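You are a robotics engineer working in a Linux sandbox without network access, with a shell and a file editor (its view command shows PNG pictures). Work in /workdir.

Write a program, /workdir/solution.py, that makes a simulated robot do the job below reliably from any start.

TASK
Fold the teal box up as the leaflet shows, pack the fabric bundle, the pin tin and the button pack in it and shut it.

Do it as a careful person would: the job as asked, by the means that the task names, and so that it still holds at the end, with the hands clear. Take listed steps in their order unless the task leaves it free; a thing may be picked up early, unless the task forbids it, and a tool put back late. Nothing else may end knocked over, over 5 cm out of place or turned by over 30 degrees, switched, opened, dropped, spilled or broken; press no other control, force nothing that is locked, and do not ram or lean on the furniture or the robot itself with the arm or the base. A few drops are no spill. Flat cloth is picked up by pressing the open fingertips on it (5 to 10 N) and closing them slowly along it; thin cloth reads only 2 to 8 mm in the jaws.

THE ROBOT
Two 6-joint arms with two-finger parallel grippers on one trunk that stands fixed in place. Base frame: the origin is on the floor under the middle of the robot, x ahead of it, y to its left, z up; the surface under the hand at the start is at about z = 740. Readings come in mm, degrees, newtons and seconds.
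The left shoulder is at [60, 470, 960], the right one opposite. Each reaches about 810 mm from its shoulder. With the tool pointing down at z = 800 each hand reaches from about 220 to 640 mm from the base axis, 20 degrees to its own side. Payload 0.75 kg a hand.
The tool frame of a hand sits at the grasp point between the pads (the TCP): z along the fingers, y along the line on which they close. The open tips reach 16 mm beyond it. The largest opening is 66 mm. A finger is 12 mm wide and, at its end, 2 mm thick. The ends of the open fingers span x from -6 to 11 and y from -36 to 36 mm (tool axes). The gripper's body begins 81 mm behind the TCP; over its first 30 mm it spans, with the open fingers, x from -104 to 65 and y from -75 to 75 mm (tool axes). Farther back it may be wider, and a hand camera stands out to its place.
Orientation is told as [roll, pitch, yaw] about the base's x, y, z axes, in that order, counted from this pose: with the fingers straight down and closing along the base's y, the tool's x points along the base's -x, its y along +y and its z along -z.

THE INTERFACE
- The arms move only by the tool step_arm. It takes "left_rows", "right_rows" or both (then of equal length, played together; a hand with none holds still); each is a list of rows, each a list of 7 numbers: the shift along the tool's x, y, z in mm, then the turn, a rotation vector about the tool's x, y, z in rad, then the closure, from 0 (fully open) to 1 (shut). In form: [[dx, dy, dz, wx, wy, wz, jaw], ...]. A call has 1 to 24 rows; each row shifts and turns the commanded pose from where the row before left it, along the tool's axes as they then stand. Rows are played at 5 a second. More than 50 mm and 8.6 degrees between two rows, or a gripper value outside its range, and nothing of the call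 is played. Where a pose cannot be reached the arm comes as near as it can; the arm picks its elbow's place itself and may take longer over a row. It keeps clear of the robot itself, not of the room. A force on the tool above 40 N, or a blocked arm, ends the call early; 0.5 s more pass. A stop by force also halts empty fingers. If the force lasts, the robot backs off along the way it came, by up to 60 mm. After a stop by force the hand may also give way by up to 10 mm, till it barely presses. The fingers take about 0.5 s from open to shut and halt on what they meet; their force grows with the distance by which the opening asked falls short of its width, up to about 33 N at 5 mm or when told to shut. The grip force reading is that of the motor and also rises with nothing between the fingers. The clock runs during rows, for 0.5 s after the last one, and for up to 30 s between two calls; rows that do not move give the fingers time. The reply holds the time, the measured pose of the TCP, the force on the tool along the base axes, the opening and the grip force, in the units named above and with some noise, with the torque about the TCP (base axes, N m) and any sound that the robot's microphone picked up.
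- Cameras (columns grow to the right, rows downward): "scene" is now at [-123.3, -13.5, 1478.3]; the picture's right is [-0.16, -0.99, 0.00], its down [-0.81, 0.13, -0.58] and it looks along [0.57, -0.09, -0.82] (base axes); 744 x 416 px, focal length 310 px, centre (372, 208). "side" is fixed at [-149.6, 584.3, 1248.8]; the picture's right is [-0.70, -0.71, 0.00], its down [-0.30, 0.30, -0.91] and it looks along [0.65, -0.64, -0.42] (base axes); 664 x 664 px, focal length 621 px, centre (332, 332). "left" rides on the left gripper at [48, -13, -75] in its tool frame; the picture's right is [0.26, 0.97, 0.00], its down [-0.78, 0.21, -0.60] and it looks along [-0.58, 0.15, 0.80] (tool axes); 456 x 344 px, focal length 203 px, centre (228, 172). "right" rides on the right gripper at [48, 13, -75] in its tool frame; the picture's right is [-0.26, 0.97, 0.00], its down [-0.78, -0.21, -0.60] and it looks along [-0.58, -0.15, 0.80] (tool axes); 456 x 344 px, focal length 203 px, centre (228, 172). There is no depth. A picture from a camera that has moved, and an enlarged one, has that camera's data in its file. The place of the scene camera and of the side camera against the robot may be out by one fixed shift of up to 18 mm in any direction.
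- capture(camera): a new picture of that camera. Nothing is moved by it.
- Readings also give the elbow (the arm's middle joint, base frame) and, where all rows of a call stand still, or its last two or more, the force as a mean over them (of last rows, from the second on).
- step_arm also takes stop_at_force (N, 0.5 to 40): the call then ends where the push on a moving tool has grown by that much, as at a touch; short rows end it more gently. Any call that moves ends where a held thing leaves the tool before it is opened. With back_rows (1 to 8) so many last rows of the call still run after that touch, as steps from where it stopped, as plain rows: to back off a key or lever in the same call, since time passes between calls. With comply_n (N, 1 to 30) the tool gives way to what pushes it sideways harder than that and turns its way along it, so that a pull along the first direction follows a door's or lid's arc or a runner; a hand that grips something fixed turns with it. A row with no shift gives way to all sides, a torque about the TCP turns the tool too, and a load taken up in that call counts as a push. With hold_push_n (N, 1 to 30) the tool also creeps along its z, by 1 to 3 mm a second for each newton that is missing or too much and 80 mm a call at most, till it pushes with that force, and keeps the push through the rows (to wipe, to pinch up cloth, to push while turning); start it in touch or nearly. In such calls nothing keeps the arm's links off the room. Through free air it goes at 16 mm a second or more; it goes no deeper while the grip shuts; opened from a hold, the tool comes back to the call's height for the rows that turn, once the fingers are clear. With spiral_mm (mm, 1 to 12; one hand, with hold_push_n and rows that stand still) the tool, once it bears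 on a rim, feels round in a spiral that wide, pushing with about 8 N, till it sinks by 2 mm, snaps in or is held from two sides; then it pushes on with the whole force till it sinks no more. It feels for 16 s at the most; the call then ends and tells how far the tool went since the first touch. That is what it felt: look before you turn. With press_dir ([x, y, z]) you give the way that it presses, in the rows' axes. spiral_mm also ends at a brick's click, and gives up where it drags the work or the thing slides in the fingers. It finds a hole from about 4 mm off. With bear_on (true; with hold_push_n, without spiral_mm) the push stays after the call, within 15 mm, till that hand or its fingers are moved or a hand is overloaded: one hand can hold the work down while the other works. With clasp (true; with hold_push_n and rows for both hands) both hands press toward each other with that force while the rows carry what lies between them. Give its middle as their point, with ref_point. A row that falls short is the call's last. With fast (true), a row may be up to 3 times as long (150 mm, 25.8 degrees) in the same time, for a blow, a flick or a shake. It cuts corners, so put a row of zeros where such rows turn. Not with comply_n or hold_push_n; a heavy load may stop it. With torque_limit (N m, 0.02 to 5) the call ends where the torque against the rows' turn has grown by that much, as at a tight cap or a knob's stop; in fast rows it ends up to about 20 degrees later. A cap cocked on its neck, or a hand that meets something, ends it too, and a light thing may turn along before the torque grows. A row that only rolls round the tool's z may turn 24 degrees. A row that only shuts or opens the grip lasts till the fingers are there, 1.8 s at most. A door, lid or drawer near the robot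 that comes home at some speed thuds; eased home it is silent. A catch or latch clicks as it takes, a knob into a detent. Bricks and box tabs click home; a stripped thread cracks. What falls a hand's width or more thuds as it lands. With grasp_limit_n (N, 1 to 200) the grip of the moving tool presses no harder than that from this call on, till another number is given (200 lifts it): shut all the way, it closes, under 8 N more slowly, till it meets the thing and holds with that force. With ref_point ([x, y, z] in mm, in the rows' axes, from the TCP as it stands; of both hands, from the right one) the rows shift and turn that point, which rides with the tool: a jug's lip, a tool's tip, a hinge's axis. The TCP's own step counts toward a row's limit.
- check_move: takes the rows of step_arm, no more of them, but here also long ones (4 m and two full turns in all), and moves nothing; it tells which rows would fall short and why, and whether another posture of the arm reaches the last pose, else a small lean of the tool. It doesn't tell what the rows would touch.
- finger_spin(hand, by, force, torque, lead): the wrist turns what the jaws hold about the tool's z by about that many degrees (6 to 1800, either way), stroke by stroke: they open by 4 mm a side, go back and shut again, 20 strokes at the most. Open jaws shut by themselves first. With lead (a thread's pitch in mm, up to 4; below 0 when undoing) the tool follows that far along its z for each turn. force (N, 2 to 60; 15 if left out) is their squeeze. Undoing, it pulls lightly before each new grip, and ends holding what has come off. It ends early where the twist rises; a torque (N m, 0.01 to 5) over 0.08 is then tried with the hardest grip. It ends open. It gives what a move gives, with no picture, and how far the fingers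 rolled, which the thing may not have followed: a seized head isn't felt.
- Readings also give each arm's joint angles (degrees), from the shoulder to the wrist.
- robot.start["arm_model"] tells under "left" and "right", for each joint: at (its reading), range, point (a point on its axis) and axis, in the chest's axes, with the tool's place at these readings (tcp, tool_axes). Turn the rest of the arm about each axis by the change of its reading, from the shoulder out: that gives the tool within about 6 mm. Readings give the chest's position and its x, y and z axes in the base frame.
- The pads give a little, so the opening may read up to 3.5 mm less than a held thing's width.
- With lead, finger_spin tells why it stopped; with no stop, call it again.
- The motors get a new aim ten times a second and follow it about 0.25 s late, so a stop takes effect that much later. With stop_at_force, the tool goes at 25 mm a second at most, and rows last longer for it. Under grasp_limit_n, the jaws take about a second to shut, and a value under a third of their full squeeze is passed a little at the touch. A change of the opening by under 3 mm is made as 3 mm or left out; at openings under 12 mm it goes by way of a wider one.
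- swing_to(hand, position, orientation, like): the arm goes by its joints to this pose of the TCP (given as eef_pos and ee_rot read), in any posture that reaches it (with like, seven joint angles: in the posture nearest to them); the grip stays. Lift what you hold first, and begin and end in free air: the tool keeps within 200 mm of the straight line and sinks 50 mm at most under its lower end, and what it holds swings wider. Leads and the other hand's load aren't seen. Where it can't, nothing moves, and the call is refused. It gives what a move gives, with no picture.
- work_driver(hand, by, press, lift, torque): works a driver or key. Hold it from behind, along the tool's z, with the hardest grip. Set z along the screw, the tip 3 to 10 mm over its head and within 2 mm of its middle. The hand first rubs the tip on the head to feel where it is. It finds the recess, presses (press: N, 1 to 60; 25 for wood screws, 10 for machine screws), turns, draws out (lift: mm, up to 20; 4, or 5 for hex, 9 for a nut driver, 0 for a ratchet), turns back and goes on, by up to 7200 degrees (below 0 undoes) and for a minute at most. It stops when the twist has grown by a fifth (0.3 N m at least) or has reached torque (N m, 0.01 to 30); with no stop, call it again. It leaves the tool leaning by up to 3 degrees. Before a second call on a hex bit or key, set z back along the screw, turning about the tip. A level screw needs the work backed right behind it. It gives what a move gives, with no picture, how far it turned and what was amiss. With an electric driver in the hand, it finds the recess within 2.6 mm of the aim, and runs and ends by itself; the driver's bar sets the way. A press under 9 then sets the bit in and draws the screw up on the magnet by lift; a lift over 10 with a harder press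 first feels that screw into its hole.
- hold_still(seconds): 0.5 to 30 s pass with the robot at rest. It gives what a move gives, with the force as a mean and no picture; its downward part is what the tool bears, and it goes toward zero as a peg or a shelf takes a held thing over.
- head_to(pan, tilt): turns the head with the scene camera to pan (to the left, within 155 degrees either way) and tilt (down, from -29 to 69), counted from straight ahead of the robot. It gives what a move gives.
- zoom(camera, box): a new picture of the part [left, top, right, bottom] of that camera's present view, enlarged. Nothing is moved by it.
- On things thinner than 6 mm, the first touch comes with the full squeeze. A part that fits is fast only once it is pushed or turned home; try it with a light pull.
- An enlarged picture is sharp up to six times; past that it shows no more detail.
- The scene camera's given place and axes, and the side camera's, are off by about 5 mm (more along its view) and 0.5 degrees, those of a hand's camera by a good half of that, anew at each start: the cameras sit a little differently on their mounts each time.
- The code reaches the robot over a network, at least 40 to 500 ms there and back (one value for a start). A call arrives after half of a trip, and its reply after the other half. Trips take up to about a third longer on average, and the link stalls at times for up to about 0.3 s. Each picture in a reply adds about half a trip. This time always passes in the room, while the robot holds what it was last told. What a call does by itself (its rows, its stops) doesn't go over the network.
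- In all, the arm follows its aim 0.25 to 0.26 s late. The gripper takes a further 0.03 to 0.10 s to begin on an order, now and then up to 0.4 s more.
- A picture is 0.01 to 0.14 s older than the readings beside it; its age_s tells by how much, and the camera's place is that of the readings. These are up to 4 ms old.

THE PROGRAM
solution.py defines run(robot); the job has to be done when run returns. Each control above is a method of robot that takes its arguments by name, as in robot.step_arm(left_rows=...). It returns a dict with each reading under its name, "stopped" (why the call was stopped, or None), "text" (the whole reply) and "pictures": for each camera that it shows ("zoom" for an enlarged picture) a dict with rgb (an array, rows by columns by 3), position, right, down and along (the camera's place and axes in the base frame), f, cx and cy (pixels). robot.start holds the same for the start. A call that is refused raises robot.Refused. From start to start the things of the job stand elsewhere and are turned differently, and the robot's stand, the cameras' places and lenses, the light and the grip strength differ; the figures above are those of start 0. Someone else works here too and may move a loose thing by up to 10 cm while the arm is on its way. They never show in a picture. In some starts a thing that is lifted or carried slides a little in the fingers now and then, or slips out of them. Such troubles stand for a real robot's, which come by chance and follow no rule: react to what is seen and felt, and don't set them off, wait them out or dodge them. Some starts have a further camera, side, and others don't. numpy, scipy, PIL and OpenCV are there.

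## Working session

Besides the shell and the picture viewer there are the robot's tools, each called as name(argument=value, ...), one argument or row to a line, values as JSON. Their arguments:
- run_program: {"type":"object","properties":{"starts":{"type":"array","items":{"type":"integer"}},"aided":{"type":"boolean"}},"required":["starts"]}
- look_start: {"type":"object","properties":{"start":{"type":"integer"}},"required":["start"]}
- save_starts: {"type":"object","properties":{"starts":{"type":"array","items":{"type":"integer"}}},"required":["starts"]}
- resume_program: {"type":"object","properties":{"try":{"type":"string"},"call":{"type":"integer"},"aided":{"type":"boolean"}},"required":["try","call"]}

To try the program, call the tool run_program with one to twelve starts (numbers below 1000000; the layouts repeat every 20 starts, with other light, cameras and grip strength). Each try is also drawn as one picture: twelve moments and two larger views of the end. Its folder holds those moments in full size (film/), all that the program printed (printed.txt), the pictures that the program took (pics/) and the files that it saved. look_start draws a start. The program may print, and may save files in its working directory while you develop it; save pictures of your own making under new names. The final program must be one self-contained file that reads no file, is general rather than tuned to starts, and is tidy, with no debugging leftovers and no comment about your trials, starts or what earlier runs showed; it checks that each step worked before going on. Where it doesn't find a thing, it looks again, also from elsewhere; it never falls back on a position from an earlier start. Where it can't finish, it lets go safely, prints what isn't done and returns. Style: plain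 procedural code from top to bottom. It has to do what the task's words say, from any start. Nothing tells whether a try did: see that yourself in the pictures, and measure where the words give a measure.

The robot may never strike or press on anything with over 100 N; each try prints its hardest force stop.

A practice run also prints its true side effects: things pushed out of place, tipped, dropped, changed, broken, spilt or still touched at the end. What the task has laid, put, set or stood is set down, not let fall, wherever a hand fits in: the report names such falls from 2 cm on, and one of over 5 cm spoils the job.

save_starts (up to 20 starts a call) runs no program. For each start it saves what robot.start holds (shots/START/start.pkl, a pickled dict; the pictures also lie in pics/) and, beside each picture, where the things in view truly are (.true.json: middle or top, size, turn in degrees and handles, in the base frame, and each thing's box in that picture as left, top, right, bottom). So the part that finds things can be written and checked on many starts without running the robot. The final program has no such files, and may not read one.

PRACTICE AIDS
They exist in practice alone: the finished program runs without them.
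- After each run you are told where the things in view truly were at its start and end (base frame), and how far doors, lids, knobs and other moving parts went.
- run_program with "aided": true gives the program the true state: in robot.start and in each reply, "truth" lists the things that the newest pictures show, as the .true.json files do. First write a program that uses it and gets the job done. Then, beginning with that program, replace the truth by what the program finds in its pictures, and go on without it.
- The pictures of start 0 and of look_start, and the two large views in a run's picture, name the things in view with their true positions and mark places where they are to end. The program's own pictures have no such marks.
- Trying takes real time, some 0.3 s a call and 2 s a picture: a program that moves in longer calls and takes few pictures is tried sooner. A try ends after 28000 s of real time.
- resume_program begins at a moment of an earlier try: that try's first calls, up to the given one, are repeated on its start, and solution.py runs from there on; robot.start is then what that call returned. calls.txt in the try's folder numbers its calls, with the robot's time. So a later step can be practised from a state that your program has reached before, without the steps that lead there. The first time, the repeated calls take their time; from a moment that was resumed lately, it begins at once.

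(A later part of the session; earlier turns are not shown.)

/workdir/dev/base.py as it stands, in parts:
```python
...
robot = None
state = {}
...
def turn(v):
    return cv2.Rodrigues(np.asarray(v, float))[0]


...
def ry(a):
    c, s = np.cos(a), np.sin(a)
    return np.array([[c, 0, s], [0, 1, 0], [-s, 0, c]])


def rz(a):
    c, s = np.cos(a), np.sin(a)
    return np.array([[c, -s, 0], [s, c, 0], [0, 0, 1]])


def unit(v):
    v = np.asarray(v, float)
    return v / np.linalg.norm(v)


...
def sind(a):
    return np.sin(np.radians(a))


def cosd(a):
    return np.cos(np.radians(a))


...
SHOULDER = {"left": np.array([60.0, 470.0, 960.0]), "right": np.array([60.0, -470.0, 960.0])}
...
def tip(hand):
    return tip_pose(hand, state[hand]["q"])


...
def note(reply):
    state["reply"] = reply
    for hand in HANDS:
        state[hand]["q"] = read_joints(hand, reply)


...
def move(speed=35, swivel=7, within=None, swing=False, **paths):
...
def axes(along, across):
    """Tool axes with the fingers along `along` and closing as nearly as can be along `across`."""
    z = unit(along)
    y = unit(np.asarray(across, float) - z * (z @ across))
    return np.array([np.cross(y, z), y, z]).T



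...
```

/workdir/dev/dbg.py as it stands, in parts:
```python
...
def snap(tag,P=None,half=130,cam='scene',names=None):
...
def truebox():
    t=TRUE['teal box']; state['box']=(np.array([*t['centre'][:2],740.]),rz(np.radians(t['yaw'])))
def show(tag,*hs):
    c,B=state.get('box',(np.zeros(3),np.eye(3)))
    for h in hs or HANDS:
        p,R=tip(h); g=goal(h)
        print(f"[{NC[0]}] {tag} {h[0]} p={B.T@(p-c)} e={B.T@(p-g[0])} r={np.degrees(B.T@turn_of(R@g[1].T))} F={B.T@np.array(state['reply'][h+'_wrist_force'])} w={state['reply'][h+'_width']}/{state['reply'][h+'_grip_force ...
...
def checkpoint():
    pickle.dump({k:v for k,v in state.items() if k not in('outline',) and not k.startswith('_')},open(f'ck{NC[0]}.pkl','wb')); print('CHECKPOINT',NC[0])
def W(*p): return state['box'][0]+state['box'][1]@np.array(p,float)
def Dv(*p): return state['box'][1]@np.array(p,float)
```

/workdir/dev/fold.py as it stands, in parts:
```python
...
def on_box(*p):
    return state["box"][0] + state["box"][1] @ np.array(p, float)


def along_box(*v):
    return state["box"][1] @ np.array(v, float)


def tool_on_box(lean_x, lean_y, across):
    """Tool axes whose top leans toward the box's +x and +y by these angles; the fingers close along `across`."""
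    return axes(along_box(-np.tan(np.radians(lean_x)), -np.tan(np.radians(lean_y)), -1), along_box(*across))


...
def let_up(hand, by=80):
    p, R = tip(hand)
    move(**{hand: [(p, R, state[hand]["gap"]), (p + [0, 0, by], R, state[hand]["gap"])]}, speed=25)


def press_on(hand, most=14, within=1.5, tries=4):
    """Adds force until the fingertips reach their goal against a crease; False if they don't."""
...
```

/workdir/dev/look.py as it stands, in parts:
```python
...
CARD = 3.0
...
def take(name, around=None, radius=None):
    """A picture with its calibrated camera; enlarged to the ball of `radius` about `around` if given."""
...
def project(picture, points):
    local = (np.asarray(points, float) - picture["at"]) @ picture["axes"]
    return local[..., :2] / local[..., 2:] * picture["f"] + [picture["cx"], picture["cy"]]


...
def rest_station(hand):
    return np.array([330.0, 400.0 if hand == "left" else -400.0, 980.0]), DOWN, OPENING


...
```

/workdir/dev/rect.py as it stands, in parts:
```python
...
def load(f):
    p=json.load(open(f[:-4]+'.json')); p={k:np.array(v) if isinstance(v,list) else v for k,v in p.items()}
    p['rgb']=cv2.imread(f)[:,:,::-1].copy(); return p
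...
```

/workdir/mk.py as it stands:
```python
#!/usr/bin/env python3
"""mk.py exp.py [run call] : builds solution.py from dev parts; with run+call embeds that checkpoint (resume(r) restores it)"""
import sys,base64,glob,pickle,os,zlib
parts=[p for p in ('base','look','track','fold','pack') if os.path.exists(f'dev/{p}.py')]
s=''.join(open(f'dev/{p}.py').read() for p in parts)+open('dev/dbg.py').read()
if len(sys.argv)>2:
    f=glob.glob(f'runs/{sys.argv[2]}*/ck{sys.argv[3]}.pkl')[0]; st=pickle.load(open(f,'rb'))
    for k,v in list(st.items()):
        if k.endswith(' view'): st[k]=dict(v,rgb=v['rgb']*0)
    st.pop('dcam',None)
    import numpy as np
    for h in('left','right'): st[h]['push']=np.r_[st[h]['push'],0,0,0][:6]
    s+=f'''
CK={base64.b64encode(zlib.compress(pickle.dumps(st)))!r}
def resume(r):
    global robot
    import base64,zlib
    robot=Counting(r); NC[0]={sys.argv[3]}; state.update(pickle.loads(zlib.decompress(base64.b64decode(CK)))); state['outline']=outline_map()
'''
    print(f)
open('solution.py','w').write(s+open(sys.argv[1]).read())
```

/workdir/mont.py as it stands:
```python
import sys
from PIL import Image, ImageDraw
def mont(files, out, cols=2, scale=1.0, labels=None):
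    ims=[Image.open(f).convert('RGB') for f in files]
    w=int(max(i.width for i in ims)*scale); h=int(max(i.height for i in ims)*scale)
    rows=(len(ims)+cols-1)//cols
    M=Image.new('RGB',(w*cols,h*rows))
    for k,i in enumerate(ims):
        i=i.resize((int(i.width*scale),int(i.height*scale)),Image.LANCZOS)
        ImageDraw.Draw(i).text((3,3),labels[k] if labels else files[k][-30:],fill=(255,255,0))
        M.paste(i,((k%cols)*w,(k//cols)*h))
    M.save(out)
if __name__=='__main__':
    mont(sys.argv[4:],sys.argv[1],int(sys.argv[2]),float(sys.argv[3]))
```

resume_program(
  try="015_start0",
  call=74,
  aided=true,
)

```text
start 0: the program crashed; ended at 196 s after 21 calls; force stops 1, the hardest at 40 N; side effects: kit box right side is still touched; picture: runs/016_start0/film.png
truly, at the start (base frame, mm): teal box middle [434.0, -246.0, 741.0], turned 174.0 degrees; fabric bundle middle [384.0, 253.0, 749.0], turned -92.0 degrees; teal box inside top [434.0, -247.0, 743.0], turned 174.0 degrees; pin tin middle [672.0, 271.0, 749.0], turned 77.0 degrees; button pack middle [640.0, 171.0, 749.0], turned 54.0 degrees; teal box right front ear middle [339.0, -123.0, 741.0], turned to -0.0 degrees (shut 90.0, open 0.0); teal box right side middle [327.0, -235.0, 741.0], turned to -0.0 degrees (shut 90.0, open 0.0); teal box inner wall middle [451.0, -77.0, 741.0], turned to -0.0 degrees (shut 90.0, open 0.0); teal box wall top middle [448.0, -105.0, 741.0], turned to -0.0 degrees (shut 90.0, open 0.0); teal box front wall middle [445.0, -134.0, 741.0], turned to -0.0 degrees (shut 90.0, open 0.0); teal box right back ear middle [316.0, -346.0, 741.0], turned to 0.0 degrees (shut 90.0, open 0.0); teal box left front ear middle [551.0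, -145.0, 741.0], turned to -0.0 degrees (shut 90.0, open 0.0); teal box back wall middle [422.0, -357.0, 741.0], turned to -0.0 degrees (shut 90.0, open 0.0); teal box left side middle [540.0, -257.0, 741.0], turned to -0.0 degrees (shut 90.0, open 0.0)
truly, at the end (base frame, mm): teal box middle [422.0, -31.0, 741.0], turned -165.0 degrees; fabric bundle middle [384.0, 253.0, 749.0], turned -92.0 degrees; teal box inside top [422.0, -33.0, 743.0], turned -165.0 degrees; pin tin middle [672.0, 271.0, 749.0], turned 77.0 degrees; button pack middle [640.0, 171.0, 749.0], turned 54.0 degrees; teal box right side middle [318.0, -59.0, 745.0], turned to 7.9 degrees (shut 90.0, open 0.0); teal box right back ear middle [348.0, -167.0, 745.0], turned to 0.0 degrees (shut 90.0, open 0.0); teal box back wall middle [451.0, -139.0, 742.0], turned to 0.0 degrees (shut 90.0, open 0.0); teal box right front ear middle [289.0, 50.0, 745.0], turned to 0.0 degrees (shut 90.0, open 0.0); teal box right lid wing middle [386.0, -271.0, 742.0], turned to 0.1 degrees (shut 90.0, open 0.0); teal box front wall middle [392.0, 77.0, 742.0], turned to 0.2 degrees (shut 90.0, open 0.0); teal box lid middle [479.0, -243.0, 742.0], turned to -0.0 degrees (shut 90.0, open 0.0); teal box wall top middle [385.0, 105.0, 742.0], turned to 0.0 degrees (shut 90.0, open 0.0); teal box left side middle [525.0, -3.0, 742.0], turned to 0.0 degrees (shut 90.0, open 0.0); teal box left back ear middle [554.0, -111.0, 742.0], turned to 0.1 degrees (shut 90.0, open 0.0); teal box inner wall middle [377.0, 133.0, 742.0], turned to 0.1 degrees (shut 90.0, open 0.0)
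truly, parts that move: teal box right front ear turns from 90 (shut) to 0 (open) degrees: -0 at the start, -0 to -0 on the way, 0 at the end; teal box right side turns from 90 (shut) to 0 (open) degrees: -0 at the start, -0 to 20.2 on the way, 7.9 at the end; teal box inner wall turns from 90 (shut) to 0 (open) degrees: -0 at the start, -0 to 0.1 on the way, 0.1 at the end; teal box wall top turns from 90 (shut) to 0 (open) degrees: -0 at the start, -0.1 to 0.3 on the way, 0 at the end; teal box front wall turns from 90 (shut) to 0 (open) degrees: -0 at the start, -0 to 0.4 on the way, 0.2 at the end; teal box right back ear turns from 90 (shut) to 0 (open) degrees: 0 at the start, 0 to 0 on the way, 0 at the end; teal box left front ear turns from 90 (shut) to 0 (open) degrees: -0 at the start, -0 to -0 on the way, 0 at the end; teal box back wall turns from 90 (shut) to 0 (open) degrees: -0 at the start, -0 to 0.1 on the way, 0 at the end
[79] down r p=[101.4  39.2   3.7] e=[-2.  -0.8  2.7] r=[-0.2  0.3  0.1] F=[4.  2.1 5.1] w=65.9/0.0
[80] near r p=[103.   39.5   3.2] e=[ 0.6 -0.5  2. ] r=[-0.  -0.1 -0.1] F=[8.6 5.7 7.7] w=60.9/1.0
[81] press r p=[104.4  41.1   3. ] e=[2.  1.1 0.8] r=[ 0.4 -0.6 -0.6] F=[-1.9 -4.  13.2] w=59.6/0.1
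[82] grip r p=[105.2  42.    2.6] e=[2.7 2.  0.4] r=[ 0.8 -0.5  0.2] F=[-4.  -6.7 19.7] w=56.1/12.2
[83] : box [409.0, -32.0, 741.0] y-166.0 t0
[84] a5 r p=[106.   43.8   6.5] e=[ 3.6  3.8 -0.1] r=[1.7 0.4 1.5] F=[ 7.2 -0.8 21.4] w=54.0/10.6
[85] : box [408.0, -33.0, 741.0] y-165.0 t0 RS=8
[86] a18 r p=[104.4  44.3  11.6] e=[ 3.6  4.3 -1.6] r=[3.3 2.  2.9] F=[17.  -1.5 27.4] w=53.3/12.2
[87] : box [408.0, -33.0, 741.0] y-165.0 t0 RS=20
[88] a35 r p=[85.2 57.6  8.9] e=[-11.1  17.6 -11.8] r=[5.7 5.6 3.7] F=[ 9.5 -2.8 24. ] w=18.5/0.0
[89] : box [410.0, -51.0, 741.0] y-165.0 t0 RS=6
[90] back r p=[104.8  46.4   3.5] e=[-0.7  6.4  0.6] r=[ 0.8 -0.8  0.1] F=[-10.8  -3.5   1.5] w=65.9/1.2
[91] : box [417.0, -34.0, 741.0] y-166.0 t0 RS=6
[93] grip r p=[102.4  47.4   3.5] e=[2.9 7.4 0.4] r=[ 1.4 -0.2  1.1] F=[ 4.3  4.  22.7] w=52.5/10.6
[94] : box [414.0, -35.0, 741.0] y-166.0 t0 RS=6
Traceback (most recent call last):
  File "solution.py", line 830, in run
    fold_side(1)
    ~~~~~~~~~^^^
  File "solution.py", line 771, in fold_side
    move(**{hand: fingers(9, 25, 46, HOLD, 250, jaw=0)}, swivel=3); show('a25',hand); snap('',cam=hand)
    ~~~~^^^^^^^^^^^^^^^^^^^^^^^^^^^^^^^^^^^^^^^^^^^^^^^^^^^^^^^^^^
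  File "solution.py", line 322, in move
    raise Trouble(stopped)
<run_path>.Trouble: stopped in row 10 (right hand): the force on the tool passed its limit at 40 N (the readings are from after the stop); the commanded pose is now the measured one
```

```bash
cd /workdir; ls runs/016_start0/pics/*.png | tail -8; ls runs/016_start0/film | head -20; python3 mont.py pics/m.png 3 1.3 $(ls runs/016_start0/pics/*right.png | tail -6)
```

```text
runs/016_start0/pics/095_zoom.png
runs/016_start0/pics/106_right.png
runs/016_start0/pics/109_right.png
runs/016_start0/pics/111_right.png
runs/016_start0/pics/113_right.png
runs/016_start0/pics/116_right.png
runs/016_start0/pics/119_right.png
00_0s.png
01_11s.png
02_35s.png
03_48s.png
04_58s.png
05_74s.png
06_94s.png
07_112s.png
08_131s.png
09_148s.png
10_178s.png
11_196s.png
```

View /workdir/pics/m.png

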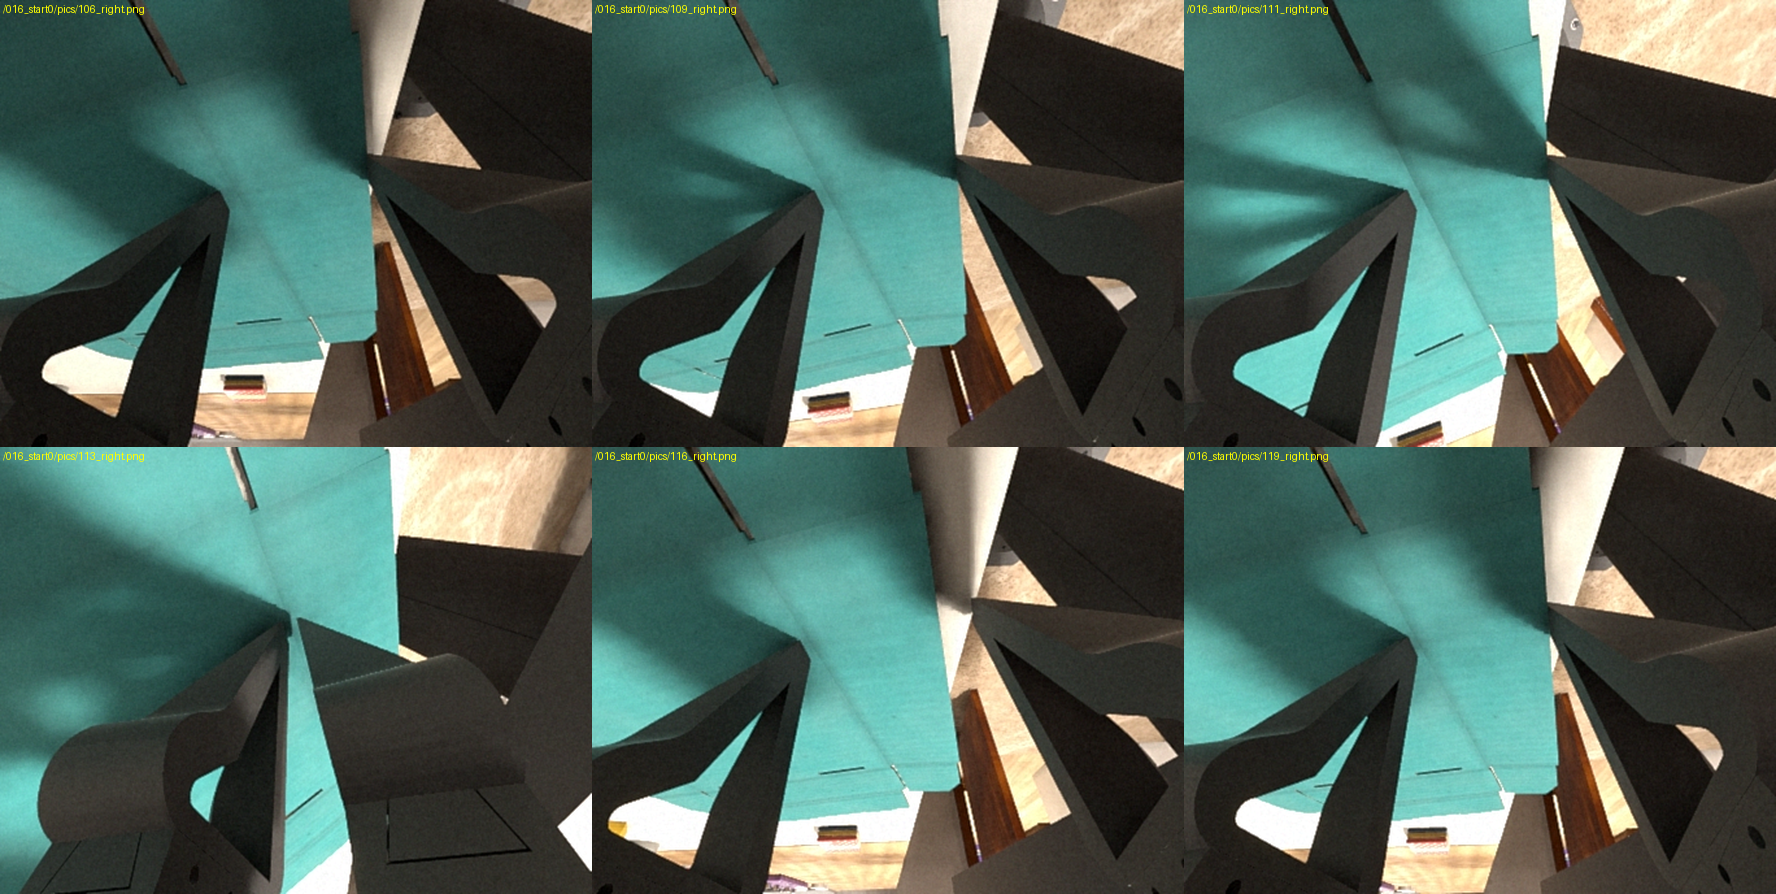

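```bash
cd /workdir; cat > dev/e9.py <<'E'
def trial(side,G,Fd,sw,top=35,ylean=0):
    hand = "right" if side > 0 else "left"
    y = 50 * side
    R0 = tool_on_box(3.5*side, ylean, (side, 0, 0)); hinge=along_box(0,-side,0)
    def fingers(pivot, R, gap, down=0, moment=0, jaw=None):
        out = R[:, 1] * gap / 2; force = np.array([0, 0, -down])
        return pivot + out, R, gap if jaw is None else jaw, force, np.cross(-out, force) + moment * hinge
    low = 5*abs(sind(ylean))
    P=on_box(side*70.5,y,CARD+low)
    move(**{hand: fingers(P+[0,0,70], R0, 66)}, swing=True)
    move(**{hand: fingers(P+[0,0,12], R0, 66)}, within=1)
    move(**{hand: fingers(P-[0,0,1], R0, 66, 3)}, speed=4)
    P=P+along_box(side*3,0,0)
    move(**{hand: fingers(P-[0,0,1], R0, 57, 3)}, speed=1); show('near',hand)
    move(**{hand: fingers(P, R0, 57, Fd)}); 
    move(**{hand: [fingers(P, R0, 57, Fd, jaw=0)] * 3}, grasp_limit_n=G); show('grip',hand)
    p,R=tip(hand); g=state['reply'][hand+'_width']; P=p-R[:,1]*g/2
    move(**{hand: [fingers(P, turn(np.radians(a)*hinge)@R, g-a*a/900, Fd, 250*min(1,a/15), jaw=0) for a in (0,7,15,top)]}, swivel=sw); show('top',hand); snap('',cam=hand)
    note(robot.hold_still(seconds=3)); show('wait',hand); snap('',cam=hand)
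    move(**{hand: [fingers(P, turn(np.radians(top)*hinge)@R, g, 5,jaw=66)]}); let_up(hand); move(**{hand:rest_station(hand)},swing=True); snap('end'); truebox()
def run(r):
    resume(r)
    trial(1,13,22,4,ylean=12)
    trial(-1,18,22,4,ylean=-18)
E
python3 mk.py dev/e9.py 015_start0 74
```

```text
runs/015_start0/ck74.pkl
```

resume_program(
  try="015_start0",
  call=74,
  aided=true,
)

```text
start 0: the program ran to its end; ended at 232 s after 35 calls; force stops 0; side effects: none; picture: runs/017_start0/film.png
truly, at the start (base frame, mm): teal box middle [434.0, -246.0, 741.0], turned 174.0 degrees; fabric bundle middle [384.0, 253.0, 749.0], turned -92.0 degrees; teal box inside top [434.0, -247.0, 743.0], turned 174.0 degrees; pin tin middle [672.0, 271.0, 749.0], turned 77.0 degrees; button pack middle [640.0, 171.0, 749.0], turned 54.0 degrees; teal box right front ear middle [339.0, -123.0, 741.0], turned to -0.0 degrees (shut 90.0, open 0.0); teal box right side middle [327.0, -235.0, 741.0], turned to -0.0 degrees (shut 90.0, open 0.0); teal box inner wall middle [451.0, -77.0, 741.0], turned to -0.0 degrees (shut 90.0, open 0.0); teal box wall top middle [448.0, -105.0, 741.0], turned to -0.0 degrees (shut 90.0, open 0.0); teal box front wall middle [445.0, -134.0, 741.0], turned to -0.0 degrees (shut 90.0, open 0.0); teal box right back ear middle [316.0, -346.0, 741.0], turned to 0.0 degrees (shut 90.0, open 0.0); teal box left front ear middle [551.0, -145.0, 741.0], turned to -0.0 degrees (shut 90.0, open 0.0); teal box back wall middle [422.0, -357.0, 741.0], turned to -0.0 degrees (shut 90.0, open 0.0); teal box left side middle [540.0, -257.0, 741.0], turned to -0.0 degrees (shut 90.0, open 0.0)
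truly, at the end (base frame, mm): teal box middle [429.0, 74.0, 749.0], turned -162.0 degrees; fabric bundle middle [384.0, 253.0, 749.0], turned -92.0 degrees; teal box inside top [429.0, 72.0, 750.0], turned -162.0 degrees; pin tin middle [672.0, 271.0, 749.0], turned 77.0 degrees; button pack middle [640.0, 171.0, 749.0], turned 54.0 degrees; teal box inner wall middle [376.0, 234.0, 763.0], turned to -0.4 degrees (shut 90.0, open 0.0); teal box wall top middle [385.0, 207.0, 760.0], turned to -0.6 degrees (shut 90.0, open 0.0); teal box front wall middle [394.0, 180.0, 757.0], turned to 2.4 degrees (shut 90.0, open 0.0); teal box left front ear middle [495.0, 214.0, 756.0], turned to -0.4 degrees (shut 90.0, open 0.0); teal box right front ear middle [292.0, 146.0, 756.0], turned to -0.5 degrees (shut 90.0, open 0.0); teal box right lid wing middle [407.0, -168.0, 742.0], turned to 0.5 degrees (shut 90.0, open 0.0); teal box lid flap middle [530.0, -232.0, 742.0], turned to 0.6 degrees (shut 90.0, open 0.0); teal box lid middle [498.0, -134.0, 742.0], turned to 1.7 degrees (shut 90.0, open 0.0); teal box right back ear middle [362.0, -66.0, 743.0], turned to 1.6 degrees (shut 90.0, open 0.0); teal box left side middle [531.0, 107.0, 749.0], turned to 0.2 degrees (shut 90.0, open 0.0); teal box right side middle [327.0, 40.0, 749.0], turned to 0.3 degrees (shut 90.0, open 0.0)
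truly, parts that move: teal box right front ear turns from 90 (shut) to 0 (open) degrees: -0 at the start, -0.5 to 0.1 on the way, -0.5 at the end; teal box right side turns from 90 (shut) to 0 (open) degrees: -0 at the start, -0 to 0.3 on the way, 0.3 at the end; teal box inner wall turns from 90 (shut) to 0 (open) degrees: -0 at the start, -0.4 to 0.1 on the way, -0.4 at the end; teal box wall top turns from 90 (shut) to 0 (open) degrees: -0 at the start, -0.6 to -0 on the way, -0.6 at the end; teal box front wall turns from 90 (shut) to 0 (open) degrees: -0 at the start, -0 to 2.4 on the way, 2.4 at the end; teal box right back ear turns from 90 (shut) to 0 (open) degrees: 0 at the start, 0 to 1.6 on the way, 1.6 at the end; teal box left front ear turns from 90 (shut) to 0 (open) degrees: -0 at the start, -0.4 to 0.1 on the way, -0.4 at the end; teal box back wall turns from 90 (shut) to 0 (open) degrees: -0 at the start, -0 to 1.4 on the way, 1.4 at the end
[80] near r p=[103.9  50.2   3. ] e=[1.9 0.6 1.6] r=[ 0.  -0.2  0.1] F=[5.5 4.5 7.1] w=56.9/0.1
[82] grip r p=[105.   51.9   2.7] e=[3.  2.3 0.3] r=[ 0.8 -0.3  0.7] F=[-2.  -4.2 16.6] w=55.2/12.0
[83] top r p=[92.4 68.4  3.9] e=[ -7.9  16.5 -14.5] r=[5.2 3.8 3. ] F=[-5.1 -8.3 16.6] w=0.0/7.3
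[84] : box [400.0, -47.0, 741.0] y-165.0 t0
[85] wait r p=[92.1 68.9  3.7] e=[ -8.1  17.  -14.7] r=[5.3 3.8 3. ] F=[-0.5 -5.5 17.8] w=0.0/7.1
[86] : box [401.0, -47.0, 741.0] y-165.0 t0
[91] end: box [421.0, -35.0, 742.0] y-166.0 t0
[99] near l p=[-106.1  -52.8    3.3] e=[-4.1 -3.3  1.3] r=[-0.3  0.8 -0.2] F=[-7.3  7.8  1.7] w=58.4/2.7
[101] grip l p=[-105.4  -60.3    3.7] e=[ -3.5 -10.8   0.7] r=[-4.5  5.2 -4.7] F=[ 4.   3.  16.2] w=0.0/16.3
[102] top l p=[-104.4  -69.8    3. ] e=[ 0.5 -9.4 -0.3] r=[ 1.5 -4.1  4.8] F=[-8.1  8.3 25.4] w=0.0/16.1
[103] : box [435.0, -16.0, 742.0] y-169.0 t0
[104] wait l p=[-104.2  -69.7    3. ] e=[ 0.7 -9.3 -0.2] r=[ 1.4 -3.9  4.5] F=[-8.1  8.9 24.5] w=0.0/15.6
[105] : box [435.0, -16.0, 742.0] y-169.0 t0
[109] end: box [429.0, 74.0, 749.0] y-162.0 t4 FW=2 L=2 RBE=2
```

```bash
cd /workdir
cat > dev/e7.py <<'E'
def run(r):
    resume(r); take('right')
    hp=W(-25,-30,3); out=unit((hp-SHOULDER['left'])*[1,1,0])
    RL=axes(out*sind(60)+[0,0,-cosd(60)],np.cross([0,0,1],out))
    Y=20; t=20
    RR=axes(Dv(-sind(t),0,-cosd(t)),Dv(1,0,0))
    def f(X,Y,Z,F=(0,0,0),gap=66): return (W(X,Y,Z)-RR[:,1]*gap/2,RR,gap,Dv(*F))
    def z(tag):
        show(tag,'right'); r=robot.zoom(camera='right',box=BOX); print('   ',[t['now'] for t in r['truth'] if t['name']=='teal box right side'],[(t['centre'],t['yaw']) for t in r['truth'] if t['name']=='teal box'])
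    move(left=(hp+[0,0,30],RL,30),right=f(139,Y,30),within=1,swing=True)
    pic=take('right'); u,v=project(pic,tip('right')[0]+RR[:,1]*33); BOX=[int(u-38),int(v-29),int(u+38),int(v+29)]
    move(left=[(hp+[0,0,4],RL,30),(hp+[0,0,4],RL,30,np.array([0,0,-24.]))],speed=8)
    move(right=f(139,Y,0,(0,0,-2)),speed=5); z('down')
    move(right=f(132,Y,0,(-2,0,-2)),speed=2); z('slide')
    H=4
    move(right=f(132,Y,0,(-H,0,-2))); z('push')
    for th in (4,10,16,22,30,40,55):
        move(right=f(81.5+50.5*cosd(th),Y,51*sind(th),(-H*cosd(th),0,-H*sind(th)+1.5)),speed=1.5); z(f'th{th}')
    note(robot.hold_still(seconds=3)); z('wait')
E
python3 mk.py dev/e7.py 010 43
```

```text
runs/010_start2/ck43.pkl
```

resume_program(
  try="010_start2",
  call=43,
  aided=true,
)

```text
start 2: the program ran to its end; ended at 116 s after 30 calls; force stops 0; side effects: kit box is still touched; picture: runs/018_start2/film.png
truly, at the start (base frame, mm): teal box middle [459.0, -90.0, 741.0], turned -150.0 degrees; fabric bundle middle [353.0, 280.0, 749.0], turned 127.0 degrees; teal box inside top [459.0, -91.0, 743.0], turned -150.0 degrees; pin tin middle [455.0, 275.0, 749.0], turned -37.0 degrees; button pack middle [601.0, 262.0, 749.0], turned -54.0 degrees; teal box right front ear middle [310.0, -46.0, 741.0], turned to -0.0 degrees (shut 90.0, open 0.0); teal box front wall middle [403.0, 8.0, 741.0], turned to -0.0 degrees (shut 90.0, open 0.0); teal box wall top middle [388.0, 33.0, 741.0], turned to -0.0 degrees (shut 90.0, open 0.0); teal box right side middle [366.0, -143.0, 741.0], turned to -0.0 degrees (shut 90.0, open 0.0); teal box inner wall middle [374.0, 57.0, 741.0], turned to -0.0 degrees (shut 90.0, open 0.0); teal box left front ear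 middle [495.0, 61.0, 741.0], turned to -0.0 degrees (shut 90.0, open 0.0); teal box left side middle [552.0, -36.0, 741.0], turned to -0.0 degrees (shut 90.0, open 0.0); teal box right back ear middle [422.0, -240.0, 741.0], turned to 0.0 degrees (shut 90.0, open 0.0); teal box back wall middle [515.0, -187.0, 741.0], turned to -0.0 degrees (shut 90.0, open 0.0); teal box left back ear middle [607.0, -133.0, 741.0], turned to 0.0 degrees (shut 90.0, open 0.0); teal box right lid wing middle [486.0, -331.0, 741.0], turned to 0.0 degrees (shut 90.0, open 0.0)
truly, at the end (base frame, mm): teal box middle [459.0, -90.0, 741.0], turned -150.0 degrees; fabric bundle middle [353.0, 280.0, 749.0], turned 127.0 degrees; teal box inside top [460.0, -91.0, 743.0], turned -150.0 degrees; pin tin middle [455.0, 275.0, 749.0], turned -37.0 degrees; button pack middle [601.0, 262.0, 749.0], turned -54.0 degrees; teal box front wall middle [403.0, 8.0, 741.0], turned to 0.0 degrees (shut 90.0, open 0.0); teal box right side middle [366.0, -143.0, 742.0], turned to 0.0 degrees (shut 90.0, open 0.0); teal box left side middle [552.0, -36.0, 741.0], turned to 0.0 degrees (shut 90.0, open 0.0); teal box wall top middle [388.0, 33.0, 742.0], turned to -0.0 degrees (shut 90.0, open 0.0); teal box left front ear middle [495.0, 61.0, 742.0], turned to 0.0 degrees (shut 90.0, open 0.0); teal box right back ear middle [423.0, -240.0, 742.0], turned to 0.0 degrees (shut 90.0, open 0.0); teal box inner wall middle [374.0, 57.0, 742.0], turned to -0.0 degrees (shut 90.0, open 0.0); teal box back wall middle [515.0, -187.0, 741.0], turned to 0.0 degrees (shut 90.0, open 0.0); teal box right front ear middle [310.0, -46.0, 742.0], turned to 0.0 degrees (shut 90.0, open 0.0); teal box left back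 ear middle [608.0, -133.0, 742.0], turned to 0.0 degrees (shut 90.0, open 0.0); teal box right lid wing middle [487.0, -331.0, 742.0], turned to -0.0 degrees (shut 90.0, open 0.0)
truly, parts that move: teal box right front ear turns from 90 (shut) to 0 (open) degrees: -0 at the start, -0 to -0 on the way, 0 at the end; teal box front wall turns from 90 (shut) to 0 (open) degrees: -0 at the start, -0 to -0 on the way, 0 at the end; teal box wall top turns from 90 (shut) to 0 (open) degrees: -0 at the start, -0 to -0 on the way, -0 at the end; teal box right side turns from 90 (shut) to 0 (open) degrees: -0 at the start, -0 to 10.5 on the way, 0 at the end; teal box inner wall turns from 90 (shut) to 0 (open) degrees: -0 at the start, -0 to -0 on the way, -0 at the end; teal box left front ear turns from 90 (shut) to 0 (open) degrees: -0 at the start, -0 to -0 on the way, 0 at the end; teal box left side turns from 90 (shut) to 0 (open) degrees: -0 at the start, -0 to -0 on the way, 0 at the end; teal box right back ear turns from 90 (shut) to 0 (open) degrees: 0 at the start, 0 to 0 on the way, 0 at the end
[52] down r p=[109.   20.6  11.8] e=[1.  0.6 0.5] r=[-0.1  0.2 -0.2] F=[-0.9 -0.8  6.8] w=66.0/0.0
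    [0.0] [([459.0, -90.0, 741.0], -150.0)]
[54] slide r p=[100.4  20.2  12.3] e=[-0.6  0.2  1. ] r=[0.  0.1 0.2] F=[14.8  2.8  5. ] w=66.0/0.2
    [-0.0] [([459.0, -90.0, 741.0], -150.0)]
[56] push r p=[100.2  20.1  12.2] e=[-0.7  0.1  0.9] r=[0.  0.1 0.2] F=[14.   0.7  7.2] w=66.0/0.3
    [-0.0] [([459.0, -90.0, 741.0], -150.0)]
[58] th4 r p=[100.   19.9  12.8] e=[-0.9 -0.1 -2. ] r=[0.  0.1 0.6] F=[10.2 -0.9 -8.7] w=66.0/0.1
    [1.2] [([459.0, -90.0, 741.0], -150.0)]
[60] th10 r p=[99.5 20.2 17.3] e=[-0.7  0.2 -2.8] r=[-0.   0.1  0.6] F=[ 11.2  -0.4 -10.4] w=66.0/0.2
    [6.0] [([459.0, -90.0, 741.0], -150.0)]
[62] th16 r p=[99.  19.9 21.4] e=[ 0.  -0.1 -4. ] r=[-0.1  0.2  0.6] F=[ 10.9  -1.1 -10.4] w=66.0/0.4
    [10.5] [([459.0, -90.0, 741.0], -150.0)]
[64] th22 r p=[88.5 20.3 36.3] e=[-8.8  0.3  5.9] r=[-0.2  2.   0.5] F=[ 1.3  0.6 -7.3] w=66.0/0.0
    [0.0] [([459.0, -90.0, 741.0], -150.0)]
[66] th30 r p=[85.7 20.8 43. ] e=[-8.5  0.8  6.2] r=[-0.1  2.   0.8] F=[ 3.1 -0.3 -6.8] w=66.0/0.0
    [0.0] [([459.0, -90.0, 741.0], -150.0)]
[68] th40 r p=[83.  21.3 48.9] e=[-6.2  1.3  4.8] r=[-0.2  1.5  0.4] F=[ 1.7  0.6 -6.6] w=66.0/0.1
    [0.0] [([459.0, -90.0, 741.0], -150.0)]
[70] th55 r p=[74.8 20.7 57.9] e=[-4.6  0.7  4.8] r=[0.  1.2 0.4] F=[ 3.8  1.  -5. ] w=66.0/0.1
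    [0.0] [([459.0, -90.0, 741.0], -150.0)]
[72] wait r p=[74.8 20.7 57.9] e=[-4.6  0.7  4.8] r=[0.  1.2 0.4] F=[ 4.4  0.8 -4.5] w=66.0/0.1
    [0.0] [([459.0, -90.0, 741.0], -150.0)]
```

```bash
cd /workdir; python3 mont.py pics/m.png 3 1.2 $(ls runs/018_start2/pics/*zoom.png | tail -11 | head -6)
```

```text
(no output)
```

View /workdir/pics/m.png

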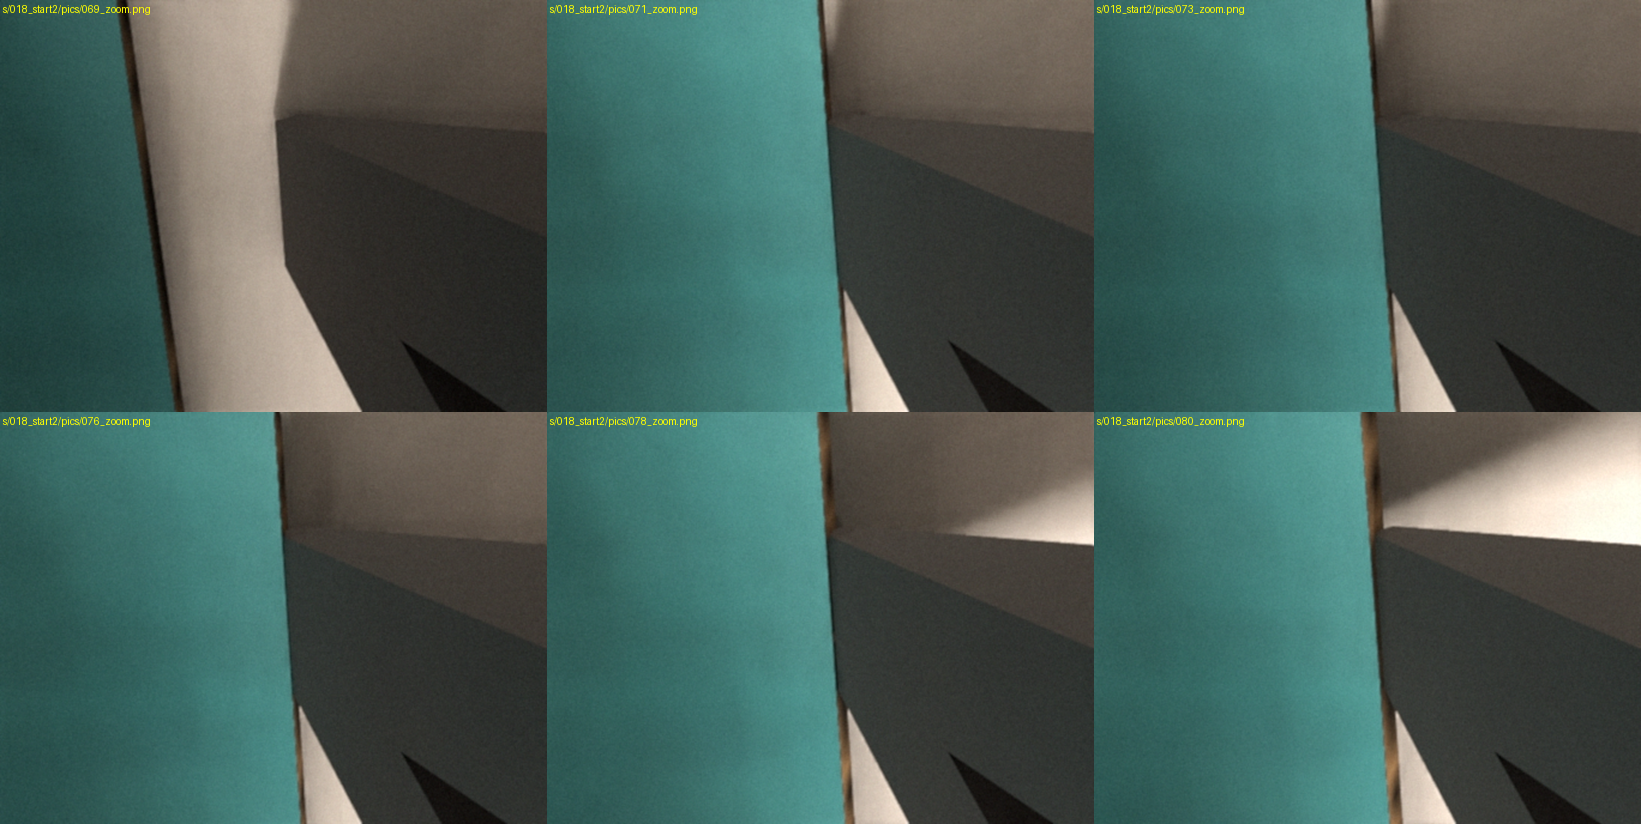

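```bash
cd /workdir
cat > dev/e7.py <<'E'
def run(r):
    resume(r); take('right')
    hp=W(-25,-30,3); out=unit((hp-SHOULDER['left'])*[1,1,0])
    RL=axes(out*sind(60)+[0,0,-cosd(60)],np.cross([0,0,1],out))
    Y=20; t=18; gap=50
    R0=axes(Dv(-sind(t),0,-cosd(t)),Dv(1,0,0)); sg=np.sign(R0[:,0]@Dv(0,1,0))
    def f(th,roll=0,H=0,T=0,rad=51,yaw=4,dz=0,D=0):
        R=rz(np.radians(-yaw))@R0@ry(np.radians(-roll*sg))
        o,u=Dv(cosd(th),0,sind(th)),Dv(-sind(th),0,cosd(th))
        A=W(81.5,Y,0.5+dz)+rad*o
        return (A-R[:,1]*gap/2+sg*5*R[:,0],R,gap,T*u-H*o-[0,0,D])
    print(state['box'][1].T@f(0,30)[1][:,2])
    def z(tag):
        show(tag,'right'); r=robot.zoom(camera='right',box=BOX); print('   ',[t['now'] for t in r['truth'] if t['name']=='teal box right side'],[(t['centre'],t['yaw']) for t in r['truth'] if t['name']=='teal box'])
    move(left=(hp+[0,0,30],RL,30),right=f(0,rad=58,dz=30),within=1,swing=True)
    pic=take('right'); u,v=project(pic,tip('right')[0]+R0[:,1]*gap/2); BOX=[int(u-57),int(v-43),int(u+57),int(v+43)]
    move(left=[(hp+[0,0,4],RL,30),(hp+[0,0,4],RL,30,np.array([0,0,-24.]))],speed=8)
    move(right=f(0,rad=58,D=2),speed=5)
    move(right=[f(0,H=2,D=2),f(0,H=5,D=1)],speed=2); z('push')
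    move(right=f(6,H=5,T=3),speed=1); z('lift')
    move(right=f(7,15,H=5,T=3.5),swivel=3); z('roll15')
    move(right=f(9,30,H=5,T=4,yaw=0),swivel=3); z('roll30')
    for th in (16,30,50):
        move(right=f(th,30,H=4,T=6,yaw=0),speed=2); z(f'th{th}')
    checkpoint()
    move(right=f(50,30,rad=65,yaw=0),speed=4); z('rel')
    if [t['now'] for t in robot.capture(camera='right')['truth'] if t['name']=='teal box right side'][0]<10: return
    move(right=f(30,30,rad=58,yaw=0),speed=6)
    for th in (70,90,105,120):
        move(right=f(th,30,T=6,rad=46,yaw=0),speed=4); press_on('right',16); z(f'th{th}'); print('   ff',state['box'][1].T@state['right']['push'][:3])
        move(right=f(th-40,30,rad=46,yaw=0),speed=6); z('rel')
    note(robot.hold_still(seconds=15)); z('wait')
E
python3 mk.py dev/e7.py 010 43
```

```text
runs/010_start2/ck43.pkl
```

resume_program(
  try="010_start2",
  call=43,
  aided=true,
)

```text
start 2: the program ran to its end; ended at 112 s after 26 calls; force stops 0; side effects: kit box is still touched; picture: runs/019_start2/film.png
truly, at the start (base frame, mm): teal box middle [459.0, -90.0, 741.0], turned -150.0 degrees; fabric bundle middle [353.0, 280.0, 749.0], turned 127.0 degrees; teal box inside top [459.0, -91.0, 743.0], turned -150.0 degrees; pin tin middle [455.0, 275.0, 749.0], turned -37.0 degrees; button pack middle [601.0, 262.0, 749.0], turned -54.0 degrees; teal box right front ear middle [310.0, -46.0, 741.0], turned to -0.0 degrees (shut 90.0, open 0.0); teal box front wall middle [403.0, 8.0, 741.0], turned to -0.0 degrees (shut 90.0, open 0.0); teal box wall top middle [388.0, 33.0, 741.0], turned to -0.0 degrees (shut 90.0, open 0.0); teal box right side middle [366.0, -143.0, 741.0], turned to -0.0 degrees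 (shut 90.0, open 0.0); teal box inner wall middle [374.0, 57.0, 741.0], turned to -0.0 degrees (shut 90.0, open 0.0); teal box left front ear middle [495.0, 61.0, 741.0], turned to -0.0 degrees (shut 90.0, open 0.0); teal box left side middle [552.0, -36.0, 741.0], turned to -0.0 degrees (shut 90.0, open 0.0); teal box right back ear middle [422.0, -240.0, 741.0], turned to 0.0 degrees (shut 90.0, open 0.0); teal box back wall middle [515.0, -187.0, 741.0], turned to -0.0 degrees (shut 90.0, open 0.0); teal box left back ear middle [607.0, -133.0, 741.0], turned to 0.0 degrees (shut 90.0, open 0.0); teal box right lid wing middle [486.0, -331.0, 741.0], turned to 0.0 degrees (shut 90.0, open 0.0)
truly, at the end (base frame, mm): teal box middle [460.0, -89.0, 741.0], turned -150.0 degrees; fabric bundle middle [353.0, 280.0, 749.0], turned 127.0 degrees; teal box inside top [461.0, -91.0, 743.0], turned -150.0 degrees; pin tin middle [455.0, 275.0, 749.0], turned -37.0 degrees; button pack middle [601.0, 262.0, 749.0], turned -54.0 degrees; teal box front wall middle [403.0, 8.0, 742.0], turned to 0.0 degrees (shut 90.0, open 0.0); teal box right side middle [368.0, -144.0, 742.0], turned to 0.8 degrees (shut 90.0, open 0.0); teal box wall top middle [389.0, 32.0, 742.0], turned to -0.0 degrees (shut 90.0, open 0.0); teal box left side middle [553.0, -35.0, 742.0], turned to 0.0 degrees (shut 90.0, open 0.0); teal box right back ear middle [424.0, -240.0, 742.0], turned to 0.0 degrees (shut 90.0, open 0.0); teal box left front ear middle [496.0, 62.0, 742.0], turned to 0.0 degrees (shut 90.0, open 0.0); teal box inner wall middle [374.0, 57.0, 742.0], turned to -0.0 degrees (shut 90.0, open 0.0); teal box right front ear middle [311.0, -46.0, 742.0], turned to 0.0 degrees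 (shut 90.0, open 0.0); teal box back wall middle [517.0, -186.0, 742.0], turned to 0.0 degrees (shut 90.0, open 0.0); teal box left back ear middle [609.0, -132.0, 742.0], turned to 0.0 degrees (shut 90.0, open 0.0); teal box right lid wing middle [489.0, -330.0, 742.0], turned to 0.0 degrees (shut 90.0, open 0.0)
truly, parts that move: teal box right front ear turns from 90 (shut) to 0 (open) degrees: -0 at the start, -0 to -0 on the way, 0 at the end; teal box front wall turns from 90 (shut) to 0 (open) degrees: -0 at the start, -0 to -0 on the way, 0 at the end; teal box wall top turns from 90 (shut) to 0 (open) degrees: -0 at the start, -0 to -0 on the way, -0 at the end; teal box right side turns from 90 (shut) to 0 (open) degrees: -0 at the start, -0 to 4.5 on the way, 0.8 at the end; teal box inner wall turns from 90 (shut) to 0 (open) degrees: -0 at the start, -0 to -0 on the way, -0 at the end; teal box left front ear turns from 90 (shut) to 0 (open) degrees: -0 at the start, -0 to -0 on the way, 0 at the end; teal box left side turns from 90 (shut) to 0 (open) degrees: -0 at the start, -0 to -0 on the way, 0 at the end; teal box right back ear turns from 90 (shut) to 0 (open) degrees: 0 at the start, 0 to 0 on the way, 0 at the end
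[-0.3 -0.5 -0.8]
[53] push r p=[107.5  28.4   8.6] e=[-1.6  1.7  0.3] r=[0.  0.1 0.3] F=[19.3  0.4  5.6] w=50.2/4.4
    [-0.0] [([459.0, -90.0, 741.0], -150.0)]
[55] lift r p=[106.   29.1  12.5] e=[-2.9  2.5 -1.1] r=[0.4 0.5 1. ] F=[12.6 -0.7 -9.4] w=50.7/5.9
    [4.5] [([460.0, -90.0, 741.0], -150.0)]
[57] roll15 r p=[91.1 32.8 27.3] e=[-17.2   6.3  14.1] r=[-0.2  3.2 -1.6] F=[-1.5 -0.   1.6] w=48.9/0.1
    [0.8] [([460.0, -89.0, 741.0], -150.0)]
[59] roll30 r p=[90.6 28.2 26.2] e=[-16.8   3.9  12.4] r=[-1.7  1.8 -4.2] F=[ 9.  -1.2  4.6] w=48.9/0.1
    [0.8] [([460.0, -89.0, 741.0], -150.0)]
[61] th16 r p=[87.2 26.6 34.4] e=[-18.7   2.3  14.5] r=[-2.3  2.  -4.2] F=[ 2.1 -1.3 -6.1] w=48.9/0.1
    [0.8] [([460.0, -89.0, 741.0], -150.0)]
[63] th30 r p=[82.3 28.8 45.4] e=[-18.8   4.4  14.1] r=[-2.2  2.2 -4.5] F=[ 1.  -1.9 -6.2] w=48.9/0.0
    [0.8] [([460.0, -89.0, 741.0], -150.0)]
[65] th50 r p=[71.6 30.8 56.6] e=[-18.1   6.4  11.7] r=[-1.7  2.2 -4.3] F=[ 2.2 -1.2 -7.7] w=48.9/0.0
    [0.8] [([460.0, -89.0, 741.0], -150.0)]
CHECKPOINT 66
[67] rel r p=[97.4 25.  57.5] e=[-1.4  0.7  1.8] r=[-0.5  0.1 -0.5] F=[-9.7  0.4 -6.2] w=48.9/0.1
    [0.8] [([460.0, -89.0, 741.0], -150.0)]
```

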